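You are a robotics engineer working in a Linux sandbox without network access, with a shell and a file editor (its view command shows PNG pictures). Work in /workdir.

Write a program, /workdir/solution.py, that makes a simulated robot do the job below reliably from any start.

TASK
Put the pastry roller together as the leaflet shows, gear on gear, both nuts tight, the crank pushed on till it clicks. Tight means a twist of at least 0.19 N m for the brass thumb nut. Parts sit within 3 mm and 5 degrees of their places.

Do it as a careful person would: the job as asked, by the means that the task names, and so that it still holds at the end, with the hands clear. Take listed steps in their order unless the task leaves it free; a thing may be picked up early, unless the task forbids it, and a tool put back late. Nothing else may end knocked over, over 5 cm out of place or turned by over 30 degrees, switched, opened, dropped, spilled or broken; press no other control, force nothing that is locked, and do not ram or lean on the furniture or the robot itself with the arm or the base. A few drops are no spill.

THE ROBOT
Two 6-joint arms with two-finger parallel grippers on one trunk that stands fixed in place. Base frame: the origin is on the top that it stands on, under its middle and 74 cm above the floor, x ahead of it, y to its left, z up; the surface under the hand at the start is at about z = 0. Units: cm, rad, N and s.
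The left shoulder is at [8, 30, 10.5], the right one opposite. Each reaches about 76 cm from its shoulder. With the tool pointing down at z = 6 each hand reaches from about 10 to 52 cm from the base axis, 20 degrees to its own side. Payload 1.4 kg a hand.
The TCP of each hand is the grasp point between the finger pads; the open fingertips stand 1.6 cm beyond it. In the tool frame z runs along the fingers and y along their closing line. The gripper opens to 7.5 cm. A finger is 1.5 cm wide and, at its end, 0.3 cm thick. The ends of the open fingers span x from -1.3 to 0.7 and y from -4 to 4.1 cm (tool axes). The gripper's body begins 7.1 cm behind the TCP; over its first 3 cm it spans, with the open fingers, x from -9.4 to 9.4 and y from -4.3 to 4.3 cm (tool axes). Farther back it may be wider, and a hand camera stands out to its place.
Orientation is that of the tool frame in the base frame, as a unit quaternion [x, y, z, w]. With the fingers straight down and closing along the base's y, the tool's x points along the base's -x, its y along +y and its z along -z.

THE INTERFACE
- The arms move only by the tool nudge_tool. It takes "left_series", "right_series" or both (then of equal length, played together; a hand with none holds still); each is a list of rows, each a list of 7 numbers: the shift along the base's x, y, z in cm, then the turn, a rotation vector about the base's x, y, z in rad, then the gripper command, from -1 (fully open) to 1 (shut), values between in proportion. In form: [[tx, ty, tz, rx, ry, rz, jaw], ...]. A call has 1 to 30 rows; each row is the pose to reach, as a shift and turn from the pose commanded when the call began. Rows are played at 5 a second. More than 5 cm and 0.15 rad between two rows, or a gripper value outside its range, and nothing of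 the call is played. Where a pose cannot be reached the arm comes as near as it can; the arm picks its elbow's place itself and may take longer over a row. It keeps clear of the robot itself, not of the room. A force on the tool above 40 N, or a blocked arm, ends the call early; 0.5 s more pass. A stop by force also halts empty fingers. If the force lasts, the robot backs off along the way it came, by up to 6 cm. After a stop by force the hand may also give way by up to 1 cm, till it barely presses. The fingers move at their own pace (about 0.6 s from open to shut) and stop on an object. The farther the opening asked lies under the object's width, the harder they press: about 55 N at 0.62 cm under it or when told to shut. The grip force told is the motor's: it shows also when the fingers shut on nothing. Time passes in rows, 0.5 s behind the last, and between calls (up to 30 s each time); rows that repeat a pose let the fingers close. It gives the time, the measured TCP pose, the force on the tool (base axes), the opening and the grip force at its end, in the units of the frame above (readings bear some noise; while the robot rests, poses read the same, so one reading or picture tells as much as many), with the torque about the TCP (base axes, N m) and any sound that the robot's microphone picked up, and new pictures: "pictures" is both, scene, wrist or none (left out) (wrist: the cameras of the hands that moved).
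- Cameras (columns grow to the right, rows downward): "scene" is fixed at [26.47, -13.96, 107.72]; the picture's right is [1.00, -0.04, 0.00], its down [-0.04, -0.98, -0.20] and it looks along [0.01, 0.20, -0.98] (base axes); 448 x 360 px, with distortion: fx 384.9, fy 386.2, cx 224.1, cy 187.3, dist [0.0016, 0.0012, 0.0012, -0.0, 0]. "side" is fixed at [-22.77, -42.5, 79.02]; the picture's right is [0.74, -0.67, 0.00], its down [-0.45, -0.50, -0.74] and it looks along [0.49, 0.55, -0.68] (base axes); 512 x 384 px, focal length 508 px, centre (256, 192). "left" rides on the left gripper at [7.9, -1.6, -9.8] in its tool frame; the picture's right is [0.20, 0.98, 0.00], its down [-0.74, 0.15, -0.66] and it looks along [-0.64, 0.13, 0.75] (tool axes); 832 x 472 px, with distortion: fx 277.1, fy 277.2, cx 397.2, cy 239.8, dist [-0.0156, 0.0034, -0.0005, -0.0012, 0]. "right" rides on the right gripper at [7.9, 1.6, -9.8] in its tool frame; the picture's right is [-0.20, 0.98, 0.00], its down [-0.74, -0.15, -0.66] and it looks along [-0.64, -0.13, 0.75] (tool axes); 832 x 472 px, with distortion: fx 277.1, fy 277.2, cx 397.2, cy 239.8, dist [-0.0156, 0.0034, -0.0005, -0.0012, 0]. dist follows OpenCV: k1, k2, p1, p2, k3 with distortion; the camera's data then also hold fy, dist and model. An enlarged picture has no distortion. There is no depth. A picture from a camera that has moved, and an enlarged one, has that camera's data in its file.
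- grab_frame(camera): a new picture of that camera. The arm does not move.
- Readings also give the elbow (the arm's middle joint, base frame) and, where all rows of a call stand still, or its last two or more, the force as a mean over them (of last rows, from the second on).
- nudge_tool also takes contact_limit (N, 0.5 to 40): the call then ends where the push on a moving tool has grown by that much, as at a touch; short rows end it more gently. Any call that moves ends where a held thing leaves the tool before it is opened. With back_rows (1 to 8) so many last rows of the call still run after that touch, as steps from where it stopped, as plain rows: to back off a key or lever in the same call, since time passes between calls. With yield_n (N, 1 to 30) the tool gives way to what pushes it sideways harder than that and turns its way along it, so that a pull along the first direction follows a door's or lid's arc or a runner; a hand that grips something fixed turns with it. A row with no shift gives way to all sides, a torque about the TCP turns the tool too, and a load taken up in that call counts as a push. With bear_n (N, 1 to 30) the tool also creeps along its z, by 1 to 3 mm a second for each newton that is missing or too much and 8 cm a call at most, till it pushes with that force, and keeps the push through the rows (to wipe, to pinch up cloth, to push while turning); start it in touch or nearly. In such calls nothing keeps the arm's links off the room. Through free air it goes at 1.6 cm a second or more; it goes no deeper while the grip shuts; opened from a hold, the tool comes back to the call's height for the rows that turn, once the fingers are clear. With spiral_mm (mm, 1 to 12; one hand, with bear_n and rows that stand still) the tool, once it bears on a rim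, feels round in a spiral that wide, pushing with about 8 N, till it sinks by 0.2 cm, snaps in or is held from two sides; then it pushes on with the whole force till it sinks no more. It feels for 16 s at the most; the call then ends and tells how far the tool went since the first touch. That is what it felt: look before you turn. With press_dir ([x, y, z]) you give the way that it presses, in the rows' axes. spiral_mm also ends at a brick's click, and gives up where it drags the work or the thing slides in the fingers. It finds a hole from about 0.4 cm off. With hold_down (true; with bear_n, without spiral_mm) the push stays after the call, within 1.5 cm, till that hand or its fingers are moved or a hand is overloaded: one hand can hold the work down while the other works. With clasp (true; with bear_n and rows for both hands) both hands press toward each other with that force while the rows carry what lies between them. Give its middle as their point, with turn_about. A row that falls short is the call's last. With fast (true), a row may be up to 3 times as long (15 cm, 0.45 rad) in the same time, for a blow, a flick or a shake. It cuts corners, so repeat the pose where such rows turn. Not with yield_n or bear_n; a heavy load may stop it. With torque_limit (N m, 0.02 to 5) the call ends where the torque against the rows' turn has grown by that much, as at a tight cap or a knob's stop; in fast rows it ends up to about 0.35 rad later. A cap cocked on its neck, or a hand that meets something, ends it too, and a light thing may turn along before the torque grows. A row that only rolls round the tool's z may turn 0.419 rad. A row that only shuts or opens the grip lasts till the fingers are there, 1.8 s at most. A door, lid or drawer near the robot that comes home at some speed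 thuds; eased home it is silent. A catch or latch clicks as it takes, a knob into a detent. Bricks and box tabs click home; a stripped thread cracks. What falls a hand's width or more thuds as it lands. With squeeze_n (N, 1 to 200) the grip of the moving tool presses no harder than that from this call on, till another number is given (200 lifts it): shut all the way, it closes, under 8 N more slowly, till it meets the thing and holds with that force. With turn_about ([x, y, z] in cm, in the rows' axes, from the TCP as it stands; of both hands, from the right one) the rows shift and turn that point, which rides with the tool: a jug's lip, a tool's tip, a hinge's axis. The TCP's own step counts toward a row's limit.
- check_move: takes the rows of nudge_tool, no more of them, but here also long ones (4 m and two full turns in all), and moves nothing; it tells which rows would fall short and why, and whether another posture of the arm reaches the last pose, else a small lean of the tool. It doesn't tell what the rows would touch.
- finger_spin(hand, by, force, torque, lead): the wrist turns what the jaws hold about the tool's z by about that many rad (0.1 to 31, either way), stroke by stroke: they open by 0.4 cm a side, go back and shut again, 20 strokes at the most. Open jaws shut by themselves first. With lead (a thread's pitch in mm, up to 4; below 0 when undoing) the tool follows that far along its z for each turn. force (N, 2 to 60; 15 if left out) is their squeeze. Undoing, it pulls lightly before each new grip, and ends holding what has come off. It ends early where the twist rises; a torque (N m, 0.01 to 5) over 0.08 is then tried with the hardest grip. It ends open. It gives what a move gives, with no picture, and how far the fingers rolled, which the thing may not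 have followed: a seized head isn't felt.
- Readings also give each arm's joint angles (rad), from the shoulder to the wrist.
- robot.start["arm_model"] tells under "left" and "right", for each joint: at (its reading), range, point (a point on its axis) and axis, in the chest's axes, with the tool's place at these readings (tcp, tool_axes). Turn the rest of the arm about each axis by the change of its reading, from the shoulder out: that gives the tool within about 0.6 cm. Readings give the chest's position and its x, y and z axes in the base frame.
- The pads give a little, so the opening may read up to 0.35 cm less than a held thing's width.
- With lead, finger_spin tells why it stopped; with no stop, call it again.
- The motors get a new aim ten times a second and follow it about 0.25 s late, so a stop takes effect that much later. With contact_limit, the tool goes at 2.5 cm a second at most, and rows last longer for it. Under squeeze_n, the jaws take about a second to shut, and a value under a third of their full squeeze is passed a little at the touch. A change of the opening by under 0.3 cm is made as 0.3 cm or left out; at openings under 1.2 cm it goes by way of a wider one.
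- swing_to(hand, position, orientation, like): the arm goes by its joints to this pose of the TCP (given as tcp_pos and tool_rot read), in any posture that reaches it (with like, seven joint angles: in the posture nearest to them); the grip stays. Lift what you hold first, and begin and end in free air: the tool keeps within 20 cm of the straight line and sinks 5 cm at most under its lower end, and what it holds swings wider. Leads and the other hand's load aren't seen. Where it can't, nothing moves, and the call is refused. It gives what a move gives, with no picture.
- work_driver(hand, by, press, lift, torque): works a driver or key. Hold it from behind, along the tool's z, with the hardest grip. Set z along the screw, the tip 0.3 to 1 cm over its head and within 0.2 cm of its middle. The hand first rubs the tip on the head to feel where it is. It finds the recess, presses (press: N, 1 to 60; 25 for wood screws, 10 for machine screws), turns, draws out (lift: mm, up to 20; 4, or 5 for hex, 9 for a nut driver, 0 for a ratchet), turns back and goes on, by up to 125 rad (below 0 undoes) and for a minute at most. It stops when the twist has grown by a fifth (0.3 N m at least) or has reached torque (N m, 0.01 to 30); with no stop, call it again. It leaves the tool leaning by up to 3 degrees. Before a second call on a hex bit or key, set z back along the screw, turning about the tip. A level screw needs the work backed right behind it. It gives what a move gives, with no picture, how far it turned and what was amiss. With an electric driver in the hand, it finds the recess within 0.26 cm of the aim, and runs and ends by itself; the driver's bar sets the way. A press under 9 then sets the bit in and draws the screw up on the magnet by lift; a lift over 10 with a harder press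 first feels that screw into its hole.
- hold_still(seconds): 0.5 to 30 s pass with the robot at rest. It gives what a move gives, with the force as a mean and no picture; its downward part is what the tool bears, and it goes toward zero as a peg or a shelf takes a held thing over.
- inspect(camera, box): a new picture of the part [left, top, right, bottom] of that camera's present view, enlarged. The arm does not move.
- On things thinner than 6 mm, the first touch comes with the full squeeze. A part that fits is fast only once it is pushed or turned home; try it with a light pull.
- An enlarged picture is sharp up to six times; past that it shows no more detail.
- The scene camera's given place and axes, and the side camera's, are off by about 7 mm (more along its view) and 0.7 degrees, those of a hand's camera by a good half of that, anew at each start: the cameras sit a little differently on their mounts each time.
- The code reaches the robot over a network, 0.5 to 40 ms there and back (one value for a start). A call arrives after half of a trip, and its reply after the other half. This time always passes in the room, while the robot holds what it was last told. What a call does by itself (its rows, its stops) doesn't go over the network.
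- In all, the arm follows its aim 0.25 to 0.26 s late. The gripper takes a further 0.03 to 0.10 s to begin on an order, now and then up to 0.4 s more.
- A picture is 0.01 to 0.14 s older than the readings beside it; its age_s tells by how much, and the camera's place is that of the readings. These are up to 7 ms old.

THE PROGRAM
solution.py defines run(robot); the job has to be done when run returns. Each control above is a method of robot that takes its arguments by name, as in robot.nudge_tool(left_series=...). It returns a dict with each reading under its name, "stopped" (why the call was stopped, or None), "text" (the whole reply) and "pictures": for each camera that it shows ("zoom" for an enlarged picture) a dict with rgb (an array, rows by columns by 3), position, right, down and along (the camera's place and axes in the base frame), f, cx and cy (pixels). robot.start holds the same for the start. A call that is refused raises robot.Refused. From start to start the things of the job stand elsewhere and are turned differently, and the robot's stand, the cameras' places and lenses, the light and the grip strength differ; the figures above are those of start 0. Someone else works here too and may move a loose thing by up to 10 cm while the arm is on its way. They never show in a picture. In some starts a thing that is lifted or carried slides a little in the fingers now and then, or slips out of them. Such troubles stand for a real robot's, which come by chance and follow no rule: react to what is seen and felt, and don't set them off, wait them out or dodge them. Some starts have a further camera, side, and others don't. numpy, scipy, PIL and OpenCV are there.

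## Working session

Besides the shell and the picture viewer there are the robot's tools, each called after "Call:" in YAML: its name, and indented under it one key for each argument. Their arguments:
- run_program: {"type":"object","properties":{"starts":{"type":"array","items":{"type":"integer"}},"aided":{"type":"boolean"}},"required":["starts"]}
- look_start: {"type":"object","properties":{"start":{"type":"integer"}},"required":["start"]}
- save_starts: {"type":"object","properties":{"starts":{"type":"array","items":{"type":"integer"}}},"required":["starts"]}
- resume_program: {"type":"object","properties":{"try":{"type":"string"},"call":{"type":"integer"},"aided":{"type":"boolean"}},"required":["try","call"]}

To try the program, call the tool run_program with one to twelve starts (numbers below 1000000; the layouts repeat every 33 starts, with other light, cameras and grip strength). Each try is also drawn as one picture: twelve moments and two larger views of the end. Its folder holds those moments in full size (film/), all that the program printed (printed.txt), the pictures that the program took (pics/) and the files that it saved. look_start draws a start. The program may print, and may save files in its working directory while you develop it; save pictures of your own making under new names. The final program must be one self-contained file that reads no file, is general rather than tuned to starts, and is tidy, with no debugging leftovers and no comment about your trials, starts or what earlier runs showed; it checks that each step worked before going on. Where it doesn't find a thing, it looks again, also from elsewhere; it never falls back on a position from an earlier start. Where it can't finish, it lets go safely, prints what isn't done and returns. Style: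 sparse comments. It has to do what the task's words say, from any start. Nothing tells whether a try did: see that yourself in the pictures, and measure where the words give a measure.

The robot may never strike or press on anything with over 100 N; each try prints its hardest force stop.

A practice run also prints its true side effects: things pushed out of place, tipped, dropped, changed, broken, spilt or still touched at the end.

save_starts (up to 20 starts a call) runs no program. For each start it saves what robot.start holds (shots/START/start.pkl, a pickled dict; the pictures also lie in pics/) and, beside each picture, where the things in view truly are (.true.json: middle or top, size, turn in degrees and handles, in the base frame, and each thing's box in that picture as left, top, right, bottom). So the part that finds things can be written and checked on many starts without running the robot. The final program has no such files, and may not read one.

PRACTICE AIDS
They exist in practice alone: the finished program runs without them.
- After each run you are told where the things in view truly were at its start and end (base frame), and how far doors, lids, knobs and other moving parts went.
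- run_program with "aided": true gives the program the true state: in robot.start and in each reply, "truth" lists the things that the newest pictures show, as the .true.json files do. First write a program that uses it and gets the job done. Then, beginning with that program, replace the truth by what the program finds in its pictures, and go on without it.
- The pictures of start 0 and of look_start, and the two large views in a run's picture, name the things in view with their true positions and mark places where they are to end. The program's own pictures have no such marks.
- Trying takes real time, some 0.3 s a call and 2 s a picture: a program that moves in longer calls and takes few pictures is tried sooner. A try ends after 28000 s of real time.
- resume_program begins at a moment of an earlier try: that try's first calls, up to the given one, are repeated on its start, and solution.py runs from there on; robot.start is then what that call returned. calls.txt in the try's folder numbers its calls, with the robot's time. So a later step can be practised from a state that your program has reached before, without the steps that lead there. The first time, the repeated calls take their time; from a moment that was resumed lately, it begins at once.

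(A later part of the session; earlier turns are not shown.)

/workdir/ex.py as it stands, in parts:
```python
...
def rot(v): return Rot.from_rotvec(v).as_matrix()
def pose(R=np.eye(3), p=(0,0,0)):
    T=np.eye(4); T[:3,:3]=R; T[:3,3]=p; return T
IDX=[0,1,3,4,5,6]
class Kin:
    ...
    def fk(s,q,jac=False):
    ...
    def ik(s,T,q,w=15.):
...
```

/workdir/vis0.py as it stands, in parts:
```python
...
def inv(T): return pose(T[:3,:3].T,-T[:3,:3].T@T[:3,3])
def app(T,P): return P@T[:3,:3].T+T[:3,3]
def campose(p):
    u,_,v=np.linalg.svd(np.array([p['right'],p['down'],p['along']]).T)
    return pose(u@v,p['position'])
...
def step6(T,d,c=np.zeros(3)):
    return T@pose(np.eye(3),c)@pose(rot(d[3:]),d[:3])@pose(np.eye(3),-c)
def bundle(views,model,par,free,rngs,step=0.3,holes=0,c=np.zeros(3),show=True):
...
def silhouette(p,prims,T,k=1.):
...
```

```bash
cd /workdir; cat > m_cal.py <<'E'
from vis0 import *
import m_frame,sys
from scipy.optimize import minimize,least_squares
par=dict(hb=1.2,xi=7.8,xo=9.4,y0=-1.4,y1=0.65,y2=3.35,y3=5.4,zs=5.9,zt=13.0,yp=-0.55,ys=4.55,rp=0.29,rs=0.28,zp=14.3,sx=4.9,so=0.5,si=0.25,sy=-4.2,lo=2.2,li=1.95,sz=2.2)
model=m_frame.model
out={};allv=[]
for run in('007_start2','007_start9'):
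  d=pickle.load(open(f'runs/{run}/data.pkl','rb'))
  fr=[t for t in d['start']['truth'] if 'frame' in t['name']][0]
  W=pose(rot([0,0,np.radians(fr['yaw'])]),fr['centre'][:2]+[0])
  for h in('left','right'):
    ps=[p for p in d['pics'] if p['cam']==h and p['tag']=='cal']
    G=(np.percentile([p['rgb'].max(2) for p in ps],85,axis=0)<105).astype(np.uint8);G[:170]=0;G=cv2.dilate(G,np.ones((7,7)))
    views=[]
    for p in ps:
        T=inv(campose(p))@W
        rgb=p['rgb'].astype(float);m=((rgb[...,1]-rgb[...,0])/(rgb.sum(2)+30)>0.04).astype(np.float32);m=cv2.resize((2*m-.9)*(1-G),None,fx=.5,fy=.5,interpolation=cv2.INTER_AREA)
        f=lambda x:pose(rot(x[:3]*.02),x[3:]*.3)@T
        x=minimize(lambda x:-(silhouette(p,model(par),f(x),.5)*m).sum()+x@x,np.zeros(6),method='Powell',options=dict(xtol=.05,ftol=1e-3)).x
        v=dict(pics=[p],T=f(x),mask=lambda p,q,n,G=G:1-G[np.clip(q[:,1],0,471).astype(int),np.clip(q[:,0],0,831).astype(int)])
        bundle([v],model,par,[],[10,8,6,5,4,3,2,2],show=False);views.append(v)
    allv.append((run,h,d,W,views))
V=sum([a[4][:8] for a in allv],[])
bundle(V,model,par,list(par),[3,2,2,2,2])
for run,h,d,W,views in allv:
    for v in views: bundle([v],model,par,[],[2,2],show=False)
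    out[run,h]=dict(start=d['start'],W=W,obs=[(campose(v['pics'][0]),v['T'],v['pics'][0]['state']) for v in views],log=d['log'])
pickle.dump(out,open('tmp/cal.pkl','wb'))
E
time python3 m_cal.py
cat > m_cal2.py <<'E'
from vis0 import *
from scipy.optimize import least_squares
out=pickle.load(open('tmp/cal.pkl','rb'))
def log6(T): return np.r_[T[:3,3],Rot.from_matrix(T[:3,:3]).as_rotvec()]
for (run,h),o in out.items():
    k=Kin(o['start'],h);W=o['W']
    tl=lambda s:pose(Rot.from_quat(s[h+'_tool_rot']).as_matrix(),s[h+'_tcp_pos'])
    Q=[np.array(s[h+'_joint angles'])[IDX] for C,T,s in o['obs']]
    M=[log6(inv(k.fk(q))@C) for q,(C,T,s) in zip(Q,o['obs'])];m=np.mean(M,0);M0=pose(rot(m[3:]),m[:3]);print(run,h,'mount',m,np.std(M,0))
    Q=[k.ik(C@inv(M0),q)[0] for q,(C,T,s) in zip(Q,o['obs'])]
    def lever(q):
        T,J=k.fk(q,True);L=np.zeros(6);Tt=np.eye(4);P=[]
        for i in range(6):
            R=rot(k.ax[i]*(q[i]-k.q0[i]));P.append(app(Tt,k.pt[i]));Tt=Tt@pose(R,k.pt[i]-R@k.pt[i])
        ms=[(2,P[2],1.2),(3,P[3],1.0),(6,app(T,np.array([.8,0,-12.])),1.0)]
        return np.array([sum(m*np.cross(J[3:,i],c-P[i])[2] for j,c,m in ms if j>i) for i in range(6)])*-.0981
    Tq=np.array([lever(q) for q in Q])
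    for mode in(0,1,2):
        def f(x):
            Wx=W@pose(rot([0,0,x[12]]),[x[13],x[14],0]);r=[]
            for q,t,(C,T,s) in zip(Q,Tq,o['obs']):
                qq=q+x[:6]+(x[15:21]*t*.01 if mode else 0)+(x[21:27]*np.tanh(t/.03)*.01 if mode==2 else 0)
                e=log6(inv(Wx@inv(T))@k.fk(qq)@step6(M0,x[6:12]));r.append(e*[1,1,1,30,30,30])
            return np.r_[np.ravel(r),x[12]*10,x[13:15]*2,x[15:]*.01,x[9:12]*3]
        s=least_squares(f,np.zeros(27),loss='soft_l1',f_scale=.1);x=s.x;r=s.fun[:6*len(Q)].reshape(-1,6)
        print(' mode',mode,'off',np.degrees(x[:6]).round(2),'cam',x[6:9],np.degrees(x[9:12]).round(2),'c',x[15:21].round(2),x[21:27].round(2),'res',(np.median(np.abs(r),0)*1.48*[1,1,1,1.9,1.9,1.9]).round(2))
    Wx=W@pose(rot([0,0,x[12]]),[x[13],x[14],0])
    if run.endswith('2'):
      for q,t,(C,T,s) in list(zip(Q,Tq,o['obs']))[:14]:
        print('   q',q.round(2),'tau',t.round(2),'dq',np.degrees(k.ik(Wx@inv(T)@inv(step6(M0,x[6:12])),q)[0]-q).round(2))
E
python3 m_cal2.py
```

```text
n 29411 med 0.32329509229315057 {'hb': 1.097, 'xi': 7.813, 'xo': 9.34, 'y0': -1.373, 'y1': 0.61, 'y2': 3.362, 'y3': 5.378, 'zs': 5.805, 'zt': 12.843, 'yp': -0.527, 'ys': 4.531, 'rp': 0.274, 'rs': 0.268, 'zp': 14.133, 'sx': 4.929, 'so': 0.457, 'si': 0.438, 'sy': -4.21, 'lo': 2.142, 'li': 2.191, 'sz': 1.988}
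007_start2 left mount [ 7.864 -1.492 -9.809 -0.599 -0.489  1.304] [0.019 0.019 0.02  0.001 0.001 0.001]
 mode 0 off [-1.05  0.86  0.54  2.17  0.26 -0.9 ] cam [ 0.122 -0.348 -0.059] [-0.28  0.18  0.16] c [0. 0. 0. 0. 0. 0.] [0. 0. 0. 0. 0. 0.] res [0.16 0.09 0.08 0.19 0.35 0.27]
 mode 1 off [-1.05  0.54  2.67  1.98  0.29 -0.83] cam [ 0.093 -0.293 -0.145] [-0.35  0.16  0.14] c [-0.    0.14 -0.67  0.83 -0.39  0.67] [0. 0. 0. 0. 0. 0.] res [0.15 0.09 0.09 0.22 0.28 0.26]
 mode 2 off [-1.04  0.59  3.99  1.97  0.34 -0.78] cam [ 0.07  -0.294 -0.131] [-0.44  0.18  0.15] c [ 0.   -0.04 -1.16  0.55  0.26  0.71] [-0.    0.45 -0.    0.17 -0.37  0.01] res [0.13 0.1  0.09 0.16 0.29 0.23]
   q [ 0.03 -0.61  2.08  1.11  1.01  1.41] tau [-0.    0.33  5.05  0.37  0.57 -0.3 ] dq [-1.06  0.79  0.93  1.41 -0.2  -0.55]
   q [ 1.01 -0.26  1.53  1.37  1.71  0.96] tau [-0.    2.39  4.56  0.34  0.31 -0.17] dq [-1.08  0.52  1.04  2.28  0.18 -0.96]
   q [ 1.08 -0.81  2.14  1.27  1.98 -0.73] tau [-0.   -1.43  4.57  0.19 -0.42  0.31] dq [-1.12  0.04  1.48  1.76  0.47 -0.9 ]
   q [ 0.41 -0.62  2.09  1.09  1.37 -1.8 ] tau [-0.    0.67  5.46  0.79 -0.33  0.29] dq [-0.33  0.93  0.8   1.63  0.82 -0.09]
   q [ 0.58 -0.01  1.62  1.38  1.2   0.93] tau [-0.    4.61  4.7  -0.15  0.54 -0.17] dq [-1.21  1.26 -0.08  2.36  0.51 -0.66]
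   q [ 0.65 -0.37  1.85  1.14  1.69 -0.3 ] tau [-0.    1.83  4.83  0.16 -0.18  0.13] dq [-1.53  0.89  0.71  2.07 -0.04 -0.94]
   q [ 0.97 -0.63  1.81  1.42  1.74  1.38] tau [-0.   -0.29  4.57  0.56  0.36 -0.24] dq [5.89 1.22 0.67 3.52 4.74 5.7 ]
   q [ 0.98 -0.29  1.62  1.43  1.5  -0.6 ] tau [-0.    2.1   4.45  0.04 -0.24  0.08] dq [-0.96  1.02  0.76  2.36  0.89 -0.55]
   q [ 0.95 -0.37  1.72  1.4   1.6  -1.65] tau [-0.    1.95  4.92  0.48 -0.48  0.19] dq [-0.55  0.99  0.84  2.06  0.82 -0.32]
   q [-0.11 -0.61  2.08  1.29  0.91  0.24] tau [-0.   -0.16  4.58 -0.09  0.35 -0.33] dq [-1.25  0.62  1.14  1.68 -0.63 -1.1 ]
   q [ 0.74 -0.74  1.94  1.24  1.52  0.28] tau [-0.   -1.15  4.44  0.38  0.13 -0.11] dq [-1.35  0.1   1.54  2.03 -0.   -1.15]
   q [ 0.99 -0.24  1.69  1.32  1.76  0.82] tau [-0.    2.79  4.76  0.13  0.26 -0.08] dq [-1.4   0.6   1.08  2.02  0.09 -1.2 ]
   q [ 0.73 -0.66  1.9   1.33  1.22  0.97] tau [-0.   -0.59  4.48  0.3   0.46 -0.31] dq [-1.24  0.26  1.31  2.23 -0.06 -1.53]
   q [ 1.07 -0.43  1.85  1.46  1.61  0.41] tau [-0.    0.99  4.43 -0.15  0.18 -0.04] dq [-0.96  0.72  1.38  1.92  0.67 -0.42]
007_start2 right mount [ 7.804  1.646 -9.785 -0.515 -0.633  1.689] [0.021 0.015 0.029 0.001 0.001 0.001]
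 mode 0 off [ 0.91 -0.45  1.24 -0.64  2.95  0.13] cam [ 0.062 -0.128 -0.148] [0.02 0.13 0.11] c [0. 0. 0. 0. 0. 0.] [0. 0. 0. 0. 0. 0.] res [0.09 0.09 0.07 0.16 0.21 0.18]
 mode 1 off [ 0.89 -0.79  0.99 -0.74  2.86  0.22] cam [ 0.032 -0.194 -0.136] [0.37 0.03 0.03] c [0.   0.07 0.02 1.08 1.39 1.12] [0. 0. 0. 0. 0. 0.] res [0.06 0.11 0.07 0.13 0.16 0.11]
 mode 2 off [ 0.89 -0.78  0.93 -0.73  2.87  0.23] cam [ 0.033 -0.193 -0.134] [0.36 0.04 0.03] c [-0.    0.07  0.05  0.84  1.41  0.84] [ 0.    0.   -0.    0.09 -0.03  0.08] res [0.06 0.11 0.07 0.14 0.16 0.11]
   q [1.   0.09 1.54 0.86 1.44 1.19] tau [-0.    6.13  5.39  0.53  0.42 -0.31] dq [ 0.86 -0.32  0.87 -0.36  3.58  0.01]
   q [ 1.04 -0.16  1.7   0.91  1.6  -0.55] tau [-0.    3.86  5.18  0.41 -0.22  0.18] dq [ 0.68 -0.73  1.13 -0.44  2.39  0.08]
   q [ 0.91 -0.    1.64  0.97  1.33 -1.69] tau [-0.    5.55  5.58  0.71 -0.33  0.27] dq [ 1.07 -0.74  1.19 -0.41  2.68  0.6 ]
   q [ 0.82 -0.15  1.6   1.03  1.36 -0.01] tau [-0.    3.71  4.95  0.32  0.07 -0.08] dq [ 0.91 -0.73  1.4  -0.87  2.64  0.03]
   q [ 1.02  0.04  1.6   1.    1.86 -1.5 ] tau [-0.    5.67  5.33  0.46 -0.54  0.26] dq [ 0.91 -0.31  0.86 -0.32  2.44  0.39]
   q [0.86 0.5  0.91 1.43 1.18 1.59] tau [-0.    8.86  4.86  0.29  0.62 -0.14] dq [ 0.92 -0.28  0.67 -0.34  3.3   0.04]
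   q [0.84 0.37 1.11 1.13 1.25 1.46] tau [-0.    8.17  5.14  0.46  0.54 -0.27] dq [ 1.03 -0.35  0.99 -0.49  3.36  0.05]
   q [ 0.88 -0.47  2.03  0.82  1.26 -1.38] tau [-0.    1.89  5.63  0.83 -0.24  0.32] dq [ 0.34 -0.87  1.07 -0.01  2.2  -0.06]
   q [ 1.09  0.12  1.31  1.32  1.4  -1.52] tau [-0.    6.05  5.06  0.46 -0.39  0.19] dq [ 1.04 -0.71  1.4  -0.76  2.77  0.67]
   q [0.98 0.43 0.93 1.31 1.28 1.6 ] tau [-0.    8.41  4.93  0.47  0.55 -0.23] dq [ 1.1  -0.47  1.03 -0.36  3.56  0.11]
   q [0.76 0.26 1.18 1.39 1.32 0.86] tau [-0.    6.79  4.62  0.01  0.46 -0.19] dq [ 0.83 -0.48  1.01 -0.69  2.92  0.1 ]
   q [0.86 0.16 1.5  1.11 1.33 1.68] tau [-0.    6.63  5.33  0.44  0.56 -0.17] dq [ 0.65 -0.18  0.54 -0.13  3.38 -0.08]
   q [0.71 0.17 1.53 0.8  1.13 1.58] tau [-0.    6.87  5.48  0.56  0.52 -0.3 ] dq [ 0.95 -0.41  0.91 -0.37  3.28 -0.02]
   q [ 0.71 -0.28  1.9   0.89  1.33  1.44] tau [-0.    3.16  5.42  0.56  0.49 -0.31] dq [ 0.57 -0.76  1.02 -0.18  2.68 -0.05]
007_start9 left mount [ 7.866 -1.513 -9.804 -0.6   -0.488  1.305] [0.015 0.021 0.021 0.001 0.002 0.001]
 mode 0 off [-0.13  0.33  0.77  0.81  1.56  1.44] cam [-0.117 -0.362 -0.502] [-0.36 -0.02 -0.02] c [0. 0. 0. 0. 0. 0.] [0. 0. 0. 0. 0. 0.] res [0.18 0.13 0.08 0.33 0.22 0.2 ]
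 mode 1 off [-0.11  0.33  1.08  0.74  1.56  1.49] cam [-0.11  -0.372 -0.523] [-0.2  0.   0. ] c [-0.   -0.01 -0.13  0.47  0.7   0.27] [0. 0. 0. 0. 0. 0.] res [0.17 0.14 0.07 0.3  0.22 0.22]
 mode 2 off [-0.14  0.55  0.54  0.9   1.59  1.42] cam [-0.108 -0.398 -0.475] [-0.35  0.    0.  ] c [ 0.    0.01  0.02 -0.26  1.43  0.62] [-0.   -0.36 -0.    0.2  -0.6  -0.05] res [0.17 0.12 0.07 0.26 0.14 0.12]
007_start9 right mount [ 7.807  1.639 -9.778 -0.516 -0.633  1.689] [0.019 0.018 0.019 0.002 0.001 0.001]
 mode 0 off [ 1.09 -0.04  0.77 -0.66  2.64  1.32] cam [-0.626  0.227 -0.068] [0.03 0.14 0.12] c [0. 0. 0. 0. 0. 0.] [0. 0. 0. 0. 0. 0.] res [0.11 0.12 0.09 0.12 0.19 0.18]
 mode 1 off [ 1.04 -0.69  0.84 -0.5   2.6   1.36] cam [-0.628  0.117  0.024] [0.27 0.1  0.09] c [ 0.    0.13 -0.07  0.77  0.93  0.87] [0. 0. 0. 0. 0. 0.] res [0.08 0.11 0.07 0.12 0.05 0.1 ]
 mode 2 off [ 1.04 -0.69  0.82 -0.5   2.59  1.36] cam [-0.628  0.118  0.025] [0.26 0.1  0.09] c [ 0.    0.13 -0.06  0.7   0.97  0.43] [ 0.   -0.    0.    0.02 -0.03  0.11] res [0.08 0.11 0.06 0.12 0.05 0.11]
real	0m46.143s
user	0m47.710s
sys	0m1.040s
```

```bash
cd /workdir; cat > m_step.py <<'E'
from vis0 import *
out=pickle.load(open('tmp/cal.pkl','rb'))
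for run in('007_start2','007_start9'):
    o=out[run,'left'];k=Kin(o['start'],'left');h='left'
    rows={}
    for l in o['log']:
        if len(l)>3:
            s=l[1];q=np.array(s[h+'_joint angles'])[IDX];rows.setdefault(l[3],[]).append((l[4][l[3]],q[l[3]],q-l[4]))
    for j,r in rows.items():
        r0=r[0][0];print(run,j,'cmd',[round((a-r0)*1000) for a,b,c in r],'\n      meas',[round((b-r0)*1000) for a,b,c in r],(r[-1][2]*1000).round())
    for h in('left','right'):
        k=Kin(o['start'],h);E=[]
        for l in o['log']:
            if l[0][1]==h and len(l)==3:
                q=np.array(l[1][h+'_joint angles'])[IDX];qc,e=k.ik(l[2][h],q);E.append((q-qc)*1000)
        E=np.array(E);print(h,'mean',E.mean(0).round(1),'p10',np.percentile(E,10,0).round(),'p90',np.percentile(E,90,0).round())
d=pickle.load(open('runs/007_start2/data.pkl','rb'))
ims=[p['rgb'][:,116:716] for p in d['pics'] if p['zoom'] and p['tag'] in('jaw-0.5','jaw0.5','jaw1')]
print([(p['tag'],p['state'][p['cam']+'_opening']) for p in d['pics'] if p['zoom']])
cv2.imwrite('tmp/a.png',(255*(np.vstack([np.hstack(ims[k:k+3]) for k in(0,3)])[...,::-1]/255)**.6).astype(np.uint8))
E
python3 m_step.py
```

```text
007_start2 0 cmd [0, 4, 8, 12, 16, 20, 24, 20, 16, 12, 8, 4, 0, -4] 
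      meas [1, 3, 6, 6, 13, 13, 22, 19, 19, 17, 13, 12, 10, 3] [ 7. -6. -3. -2.  5.  0.]
007_start2 1 cmd [0, 4, 8, 12, 16, 20, 24, 20, 16, 12, 8, 4, 0, -4] 
      meas [-10, -6, -6, 6, 4, 15, 15, 15, 15, 15, 15, 13, 8, 8] [ 5. 12. -3.  0.  2.  0.]
007_start2 2 cmd [0, 4, 8, 12, 16, 20, 24, 20, 16, 12, 8, 4, 0, -4] 
      meas [-7, 0, 5, 7, 10, 16, 16, 16, 16, 16, 16, 16, 14, 9] [ 2.  1. 13.  0.  0.  0.]
007_start2 3 cmd [0, 6, 12, 18, 24, 30, 36, 30, 24, 18, 12, 6, 0, -6] 
      meas [-6, 1, 3, 10, 17, 24, 29, 27, 27, 20, 19, 12, 10, 1] [0. 1. 9. 7. 0. 0.]
007_start2 4 cmd [0, 6, 12, 18, 24, 30, 36, 30, 24, 18, 12, 6, 0, -6] 
      meas [-4, 3, 1, 8, 13, 18, 25, 25, 25, 22, 15, 15, 6, 1] [ 0.  1.  9.  0.  7. -2.]
007_start2 5 cmd [0, 6, 12, 18, 24, 30, 36, 30, 24, 18, 12, 6, 0, -6] 
      meas [-6, -6, 4, 13, 13, 24, 31, 31, 29, 27, 22, 10, 11, -1] [0. 1. 9. 0. 3. 5.]
left mean [-2.4 -1.2  4.9 -0.   0.1  0.9] p10 [ -9.  -8.  -7.  -8. -10. -13.] p90 [ 5.  7. 14.  9.  8. 12.]
right mean [ 1.4 -0.1  1.4 -0.4  1.2  0.2] p10 [ -5. -13.  -8.  -8.  -5. -10.] p90 [ 5. 11. 13.  9.  8. 10.]
007_start9 0 cmd [0, 4, 8, 12, 16, 20, 24, 20, 16, 12, 8, 4, 0, -4] 
      meas [0, 4, 2, 9, 9, 16, 23, 21, 19, 18, 16, 11, 7, 4] [ 8.  6. -5.  2.  2.  1.]
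007_start9 1 cmd [0, 4, 8, 12, 16, 20, 24, 20, 16, 12, 8, 4, 0, -4] 
      meas [2, 2, 2, 8, 8, 11, 16, 16, 16, 16, 16, 9, 9, 6] [ 2. 10. -3.  0.  0. -1.]
007_start9 2 cmd [0, 4, 8, 12, 16, 20, 24, 20, 16, 12, 8, 4, 0, -4] 
      meas [-4, -4, 3, 3, 12, 12, 17, 17, 17, 16, 16, 16, 10, 7] [ 2.  5. 11. -2.  2. -3.]
007_start9 3 cmd [0, 6, 12, 18, 24, 30, 36, 30, 24, 18, 12, 6, 0, -6] 
      meas [-8, -1, -1, 5, 12, 17, 22, 22, 22, 20, 17, 13, 10, 3] [-3.  5.  7.  9.  0. -4.]
007_start9 4 cmd [0, 6, 12, 18, 24, 30, 36, 30, 24, 18, 12, 6, 0, -6] 
      meas [-4, 3, 8, 11, 15, 23, 29, 27, 27, 16, 18, 10, 10, 1] [-1.  5.  4.  2.  7.  1.]
007_start9 5 cmd [0, 6, 12, 18, 24, 30, 36, 30, 24, 18, 12, 6, 0, -6] 
      meas [-5, 0, 5, 12, 17, 23, 28, 28, 28, 21, 19, 12, 9, -4] [-1.  3.  4.  2.  2.  2.]
left mean [-0.8  0.6  3.3  0.7  0.2 -1. ] p10 [-6. -7. -9. -9. -8. -9.] p90 [ 4.  8. 14.  9. 10.  6.]
right mean [ 0.3  0.3  0.  -0.4  2.5 -0. ] p10 [ -5. -13. -12.  -7.  -8. -10.] p90 [ 4. 13. 16. 11. 11.  9.]
[('jaw-1', 7.5), ('jaw-0.5', 5.59), ('jaw0', 3.8), ('jaw0.5', 1.91), ('jaw1', 0.0), ('jaw-1', 7.5), ('jaw-0.5', 5.59), ('jaw0', 3.8), ('jaw0.5', 1.91), ('jaw1', 0.0)]
```

View /workdir/tmp/a.png

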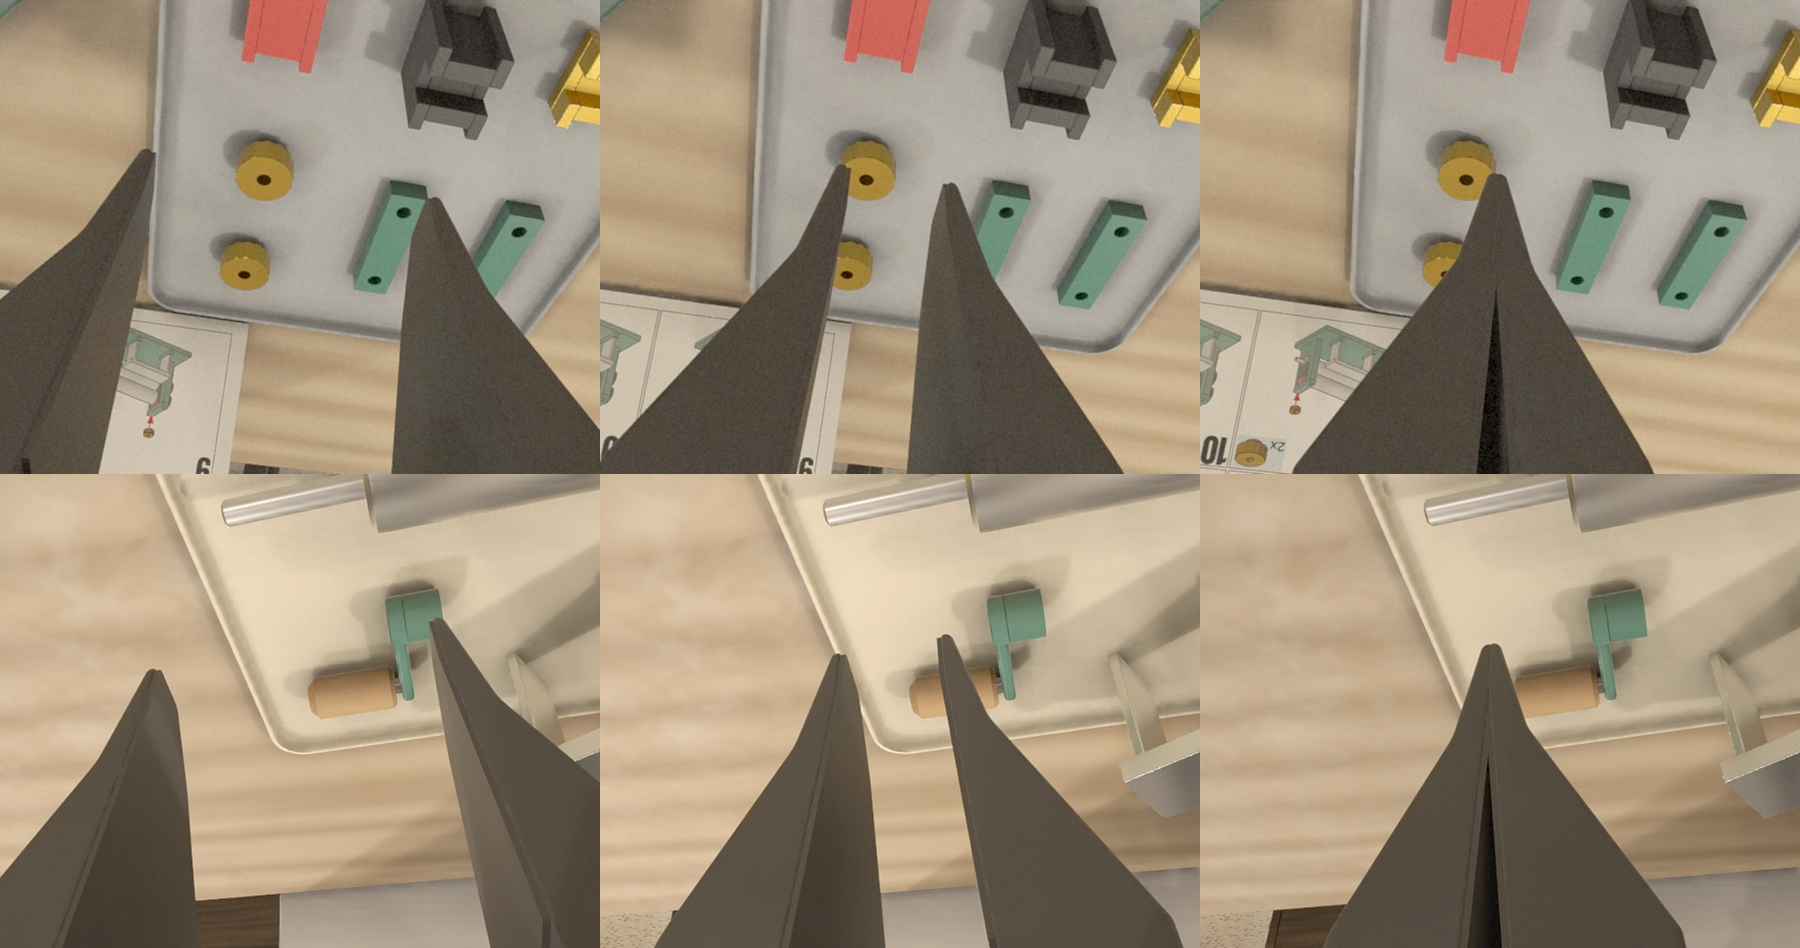

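```bash
cd /workdir; cat > m_step.py <<'E'
from vis0 import *
out=pickle.load(open('tmp/cal.pkl','rb'))
o=out['007_start2','left'];k=Kin(o['start'],'left');h='left';q0=None
for l in o['log']:
    if len(l)>3 and l[3] in(0,1,3):
        s=l[1];q=np.array(s[h+'_joint angles'])[IDX]
        if q0 is None:q0=l[4].copy()
        print(l[3],s['time'],((l[4]-q0)*1000).round(),((q-q0)*1000).round(),s['left_tcp_pos'],s['left_force'],s['left_wrist_torque'],s['right_joint angles'][:4])
E
python3 m_step.py
```

```text
0 136.6 [0. 0. 0. 0. 0. 0.] [ 1. -7. -3. -2.  5. -3.] [28.09, 29.97, 16.23] [0.7, 0.0, 1.2] [0.01, 0.02, -0.01] [0.009, 0.461, 0.0, 1.286]
0 137.4 [4. 0. 0. 0. 0. 0.] [ 3. -7. -3. -2.  5. -2.] [28.08, 29.94, 16.23] [0.3, 0.2, 1.5] [0.06, 0.03, -0.01] [0.009, 0.461, 0.0, 1.286]
0 138.1 [8. 0. 0. 0. 0. 0.] [ 6. -7. -3. -2.  5. -2.] [28.09, 29.86, 16.24] [0.0, 0.0, 0.6] [0.0, 0.01, -0.01] [0.009, 0.461, 0.0, 1.286]
0 138.8 [12.  0.  0.  0.  0.  0.] [ 6. -7. -3. -2.  5. -2.] [28.09, 29.84, 16.24] [0.9, 1.2, 2.3] [-0.03, -0.02, -0.04] [0.009, 0.461, 0.0, 1.286]
0 139.6 [16.  0.  0.  0.  0.  0.] [13. -7. -3. -2.  5. -2.] [28.09, 29.69, 16.23] [0.6, 0.7, 1.1] [-0.02, -0.01, 0.0] [0.009, 0.461, 0.0, 1.286]
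0 140.3 [20.  0.  0.  0.  0.  0.] [13. -6. -3. -2.  5. -2.] [28.09, 29.68, 16.23] [-1.4, 1.2, 0.1] [0.0, -0.03, -0.03] [0.009, 0.461, 0.0, 1.286]
0 141.0 [24.  0.  0.  0.  0.  0.] [22. -6. -3. -2.  5. -2.] [28.07, 29.51, 16.22] [0.3, 1.2, -0.2] [0.02, -0.02, -0.05] [0.009, 0.461, 0.0, 1.286]
0 141.8 [20.  0.  0.  0.  0.  0.] [19. -7. -3. -2.  5. -2.] [28.07, 29.56, 16.22] [-0.1, 0.7, -0.3] [-0.01, 0.03, 0.02] [0.009, 0.461, 0.0, 1.286]
0 142.5 [16.  0.  0.  0.  0.  0.] [19. -6. -3. -2.  5.  2.] [28.08, 29.57, 16.23] [-1.6, 0.1, 1.0] [-0.03, -0.02, -0.03] [0.009, 0.461, 0.0, 1.286]
0 143.2 [12.  0.  0.  0.  0.  0.] [17. -6. -3. -2.  5.  2.] [28.09, 29.59, 16.21] [1.6, -0.3, 1.3] [0.03, -0.02, -0.03] [0.009, 0.461, 0.0, 1.286]
0 144.0 [8. 0. 0. 0. 0. 0.] [13. -6. -3. -2.  5.  2.] [28.08, 29.71, 16.2] [-1.8, -2.3, -0.5] [0.0, -0.04, -0.07] [0.009, 0.461, 0.0, 1.286]
0 144.7 [4. 0. 0. 0. 0. 0.] [12. -6. -3. -2.  5.  0.] [28.08, 29.73, 16.2] [0.4, -1.0, 0.7] [-0.02, -0.03, 0.02] [0.009, 0.461, 0.0, 1.286]
0 145.4 [0. 0. 0. 0. 0. 0.] [10. -6. -3. -2.  5.  2.] [28.09, 29.81, 16.2] [-1.1, -2.0, -0.9] [0.0, -0.02, -0.05] [0.009, 0.461, 0.0, 1.286]
0 146.2 [-4.  0.  0.  0.  0.  0.] [ 3. -6. -3. -2.  5.  0.] [28.09, 29.94, 16.2] [-1.1, 0.3, 0.1] [0.01, 0.0, -0.05] [0.009, 0.461, 0.0, 1.286]
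1 146.9 [-4.  4.  0.  0.  0.  0.] [ 1. -6. -3. -2.  5.  0.] [28.08, 29.97, 16.2] [-0.4, -0.2, -0.1] [0.01, -0.05, 0.02] [0.009, 0.461, 0.0, 1.286]
1 147.7 [-4.  8.  0.  0.  0.  0.] [-2. -2. -3. -3.  3. -2.] [28.11, 30.04, 16.12] [1.0, -1.0, 1.7] [0.03, 0.04, 0.04] [0.009, 0.461, 0.0, 1.286]
1 148.4 [-4. 12.  0.  0.  0.  0.] [-2. -2. -3. -3.  3. -2.] [28.11, 30.03, 16.12] [-0.4, -0.5, 1.9] [0.06, 0.0, 0.03] [0.009, 0.461, 0.0, 1.286]
1 149.1 [-4. 16.  0.  0.  0.  0.] [-2. 10. -1. -2.  3. -2.] [28.1, 30.04, 15.87] [-1.8, -0.8, 0.1] [0.03, 0.01, 0.05] [0.009, 0.461, 0.0, 1.286]
1 149.8 [-4. 20.  0.  0.  0.  0.] [-2.  8. -1. -2.  3. -2.] [28.1, 30.03, 15.87] [-1.4, -0.1, 0.1] [0.05, -0.01, 0.02] [0.009, 0.461, 0.0, 1.286]
1 150.6 [-4. 24.  0.  0.  0.  0.] [-2. 19. -1. -2.  0. -2.] [28.16, 29.99, 15.64] [-1.4, -0.5, -0.9] [0.02, -0.02, 0.03] [0.009, 0.461, 0.0, 1.286]
1 151.3 [-4. 28.  0.  0.  0.  0.] [-2. 19. -1. -2.  2. -2.] [28.16, 29.99, 15.64] [-0.4, -2.1, 0.8] [0.01, 0.04, 0.07] [0.009, 0.461, 0.0, 1.286]
1 152.1 [-4. 24.  0.  0.  0.  0.] [-2. 19. -1. -2.  2. -2.] [28.16, 29.99, 15.64] [-1.6, -0.5, -0.5] [0.04, -0.07, 0.04] [0.009, 0.461, 0.0, 1.286]
1 152.8 [-4. 20.  0.  0.  0.  0.] [-2. 19. -1. -2.  2. -2.] [28.16, 29.99, 15.64] [-0.7, -1.1, -0.7] [-0.02, 0.0, 0.04] [0.009, 0.461, 0.0, 1.286]
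1 153.5 [-4. 16.  0.  0.  0.  0.] [-2. 19. -1. -2.  2. -2.] [28.16, 29.99, 15.65] [0.4, -0.1, 0.3] [0.05, 0.01, 0.04] [0.009, 0.461, 0.0, 1.286]
1 154.3 [-4. 12.  0.  0.  0.  0.] [-1. 19. -1.  0.  2. -2.] [28.14, 29.97, 15.66] [0.7, -0.8, -0.8] [0.01, -0.04, 0.01] [0.009, 0.461, 0.0, 1.286]
1 155.0 [-4.  8.  0.  0.  0.  0.] [-2. 17. -1.  0.  0.  0.] [28.13, 29.97, 15.69] [1.6, -0.7, 1.2] [0.06, 0.03, -0.02] [0.009, 0.461, 0.0, 1.286]
1 155.7 [-4.  4.  0.  0.  0.  0.] [-1. 12. -1.  0.  2. -2.] [28.09, 29.94, 15.86] [2.4, -0.1, 1.9] [-0.02, 0.03, 0.02] [0.009, 0.461, 0.0, 1.286]
1 156.5 [-4.  0.  0.  0.  0.  0.] [ 1. 12. -3.  0.  2.  0.] [28.09, 29.9, 15.86] [1.6, 0.6, 0.4] [0.02, 0.0, -0.05] [0.009, 0.461, 0.0, 1.286]
3 167.5 [-4.  0.  0.  6.  0.  0.] [-4.  1. 13.  0.  0.  0.] [27.74, 29.98, 15.69] [1.0, -0.9, -0.3] [-0.04, 0.0, 0.0] [0.009, 0.461, 0.0, 1.286]
3 168.2 [-4.  0.  0. 12.  0.  0.] [-4.  1. 13.  7.  0.  0.] [27.57, 30.0, 15.69] [-2.1, -1.0, -2.4] [-0.01, -0.02, 0.06] [0.009, 0.461, 0.0, 1.286]
3 169.0 [-4.  0.  0. 18.  0.  0.] [-4.  1. 13.  9.  0.  0.] [27.54, 30.0, 15.71] [0.7, 0.4, -0.5] [0.02, -0.03, 0.0] [0.009, 0.461, 0.0, 1.286]
3 169.7 [-4.  0.  0. 24.  0.  0.] [-4.  1. 13. 16.  0.  0.] [27.36, 29.98, 15.7] [2.2, -0.7, 0.2] [-0.01, -0.08, 0.04] [0.009, 0.461, 0.0, 1.286]
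3 170.4 [-4.  0.  0. 30.  0.  0.] [-4.  1. 13. 23.  0. -2.] [27.18, 30.02, 15.69] [-0.1, -0.7, -1.5] [0.0, -0.02, 0.03] [0.009, 0.461, 0.0, 1.286]
3 171.2 [-4.  0.  0. 36.  0.  0.] [-4.  1. 13. 30.  0.  0.] [27.06, 29.99, 15.7] [-0.7, -0.4, -2.3] [0.01, -0.02, 0.06] [0.009, 0.461, 0.0, 1.286]
3 171.9 [-4.  0.  0. 42.  0.  0.] [-4.  1. 13. 35.  0.  0.] [26.91, 30.0, 15.7] [-1.2, 0.0, -3.5] [-0.01, -0.01, 0.05] [0.009, 0.461, 0.0, 1.286]
3 172.6 [-4.  0.  0. 36.  0.  0.] [-4.  1. 13. 33.  0.  0.] [26.92, 30.0, 15.7] [-0.7, -1.3, -3.4] [-0.01, -0.05, 0.03] [0.009, 0.461, 0.0, 1.286]
3 173.4 [-4.  0.  0. 30.  0.  0.] [-4.  1.  9. 33.  0.  0.] [26.99, 30.01, 15.78] [0.5, -0.4, -0.7] [0.0, 0.03, 0.02] [0.009, 0.461, 0.0, 1.286]
3 174.1 [-4.  0.  0. 24.  0.  0.] [-2.  1.  9. 26.  0.  0.] [27.19, 29.97, 15.78] [1.4, 0.2, 0.0] [-0.01, 0.03, 0.01] [0.009, 0.461, 0.0, 1.286]
3 174.8 [-4.  0.  0. 18.  0.  0.] [-4.  1.  9. 25.  0.  0.] [27.2, 30.0, 15.77] [-0.5, -0.6, -1.0] [0.0, 0.04, 0.0] [0.009, 0.461, 0.0, 1.286]
3 175.6 [-4.  0.  0. 12.  0.  0.] [-4.  1.  9. 18.  0.  0.] [27.4, 30.0, 15.78] [0.3, -1.0, -0.3] [-0.01, 0.03, 0.02] [0.009, 0.461, 0.0, 1.286]
3 176.3 [-4.  0.  0.  6.  0.  0.] [-2.  1.  9. 16.  0.  0.] [27.42, 29.97, 15.77] [-2.8, 0.4, -1.4] [0.01, 0.06, 0.01] [0.009, 0.461, 0.0, 1.286]
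3 177.1 [-4.  0.  0.  0.  0.  0.] [-4.  1.  9.  7.  0.  0.] [27.65, 29.99, 15.78] [-2.2, -0.9, -2.9] [-0.01, 0.07, 0.02] [0.009, 0.461, 0.0, 1.286]
```

```bash
cd /workdir; cat > m_kp.py <<'E'
from vis0 import *
for run in('006_start0','007_start2'):
  d=pickle.load(open(f'runs/{run}/data.pkl','rb'))
  for h in('left','right'):
    k=Kin(d['start'],h);qz=np.array([0,0,np.pi/2,0,np.pi/2,0]);Tt=np.eye(4)
    if run[2]=='6':
      for i in range(6):
        print(h,i,app(Tt,k.pt[i]),Tt[:3,:3]@k.ax[i]);R=rot(k.ax[i]*(qz[i]-k.q0[i]));Tt=Tt@pose(R,k.pt[i]-R@k.pt[i])
    X=[];Y=[]
    for l in d['log']:
        s=l[1]
        if l[0][1]!=h: continue
        q=np.array(s[h+'_joint angles'])[IDX];q,_=k.ik(pose(Rot.from_quat(s[h+'_tool_rot']).as_matrix(),s[h+'_tcp_pos']),q);qc,e=k.ik(l[2][h],q);T,J=k.fk(q,True);J[:3]/=100
        X.append(q-qc);Y.append(J.T@np.r_[s[h+'_force'],s[h+'_wrist_torque']])
    X=np.array(X);Y=np.array(Y)
    f=[np.polyfit(X[:,j],Y[:,j],1) for j in range(6)]
    print(run,h,'kp',np.array(f).T,'res',np.array([np.std(Y[:,j]-np.polyval(f[j],X[:,j])) for j in range(6)]),'range',np.abs(X).max(0))
E
python3 m_kp.py; python3 -c "
import cv2,numpy as np
a=np.vstack([cv2.imread('/workdir/tmp/scenes1.png'),cv2.imread('/workdir/tmp/scenes2.png')]);a=np.hstack([a[:1080],a[1080:]]);cv2.imwrite('/workdir/tmp/a.png',cv2.resize(a,None,fx=.55,fy=.55,interpolation=cv2.INTER_AREA))"
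```

```text
left 0 [ 6.01 29.99  6.41] [ 0.  0. -1.]
left 1 [ 8.01  29.992 10.5  ] [0. 1. 0.]
left 2 [ 8.008 29.985 36.901] [0. 1. 0.]
left 3 [32.509 29.987 42.896] [0. 1. 0.]
left 4 [39.9   29.988 46.848] [ 0. -0.  1.]
left 5 [43.432 29.987 42.899] [-1.  0.  0.]
006_start0 left kp [[75.92  -4.078 87.634 16.751  8.935  9.168]
 [ 0.089  0.011  0.14   0.022  0.119 -0.032]] res [0.323 0.298 0.615 0.62  0.179 0.118] range [0.055 0.022 0.042 0.173 0.085 0.077]
right 0 [  6.01 -30.01   6.41] [0. 0. 1.]
right 1 [  8.01 -30.01  10.5 ] [-0.  1.  0.]
right 2 [  8.006 -30.01   36.904] [-0.  1.  0.]
right 3 [ 32.503 -30.005  42.903] [-0.  1.  0.]
right 4 [ 39.906 -30.012  46.852] [ 0. -0. -1.]
right 5 [ 43.431 -30.006  42.905] [1. 0. 0.]
006_start0 right kp [[ 28.309 -27.453  93.905   8.989 -10.285   2.989]
 [  0.004   0.035  -0.203   0.      0.035  -0.016]] res [0.205 0.332 0.678 0.754 0.109 0.11 ] range [0.007 0.013 0.015 0.011 0.006 0.013]
007_start2 left kp [[29.428  0.456 65.483 -7.418 -4.867  3.128]
 [ 0.032  0.105 -0.042  0.09  -0.009  0.009]] res [0.201 0.259 0.458 0.391 0.166 0.078] range [0.021 0.014 0.019 0.013 0.018 0.019]
007_start2 right kp [[ 71.333 -41.079  90.374  -9.062   7.881  10.221]
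 [ -0.018   0.086  -0.077   0.034  -0.008  -0.031]] res [0.354 0.358 0.924 0.911 0.137 0.149] range [0.009 0.019 0.024 0.019 0.012 0.013]
```

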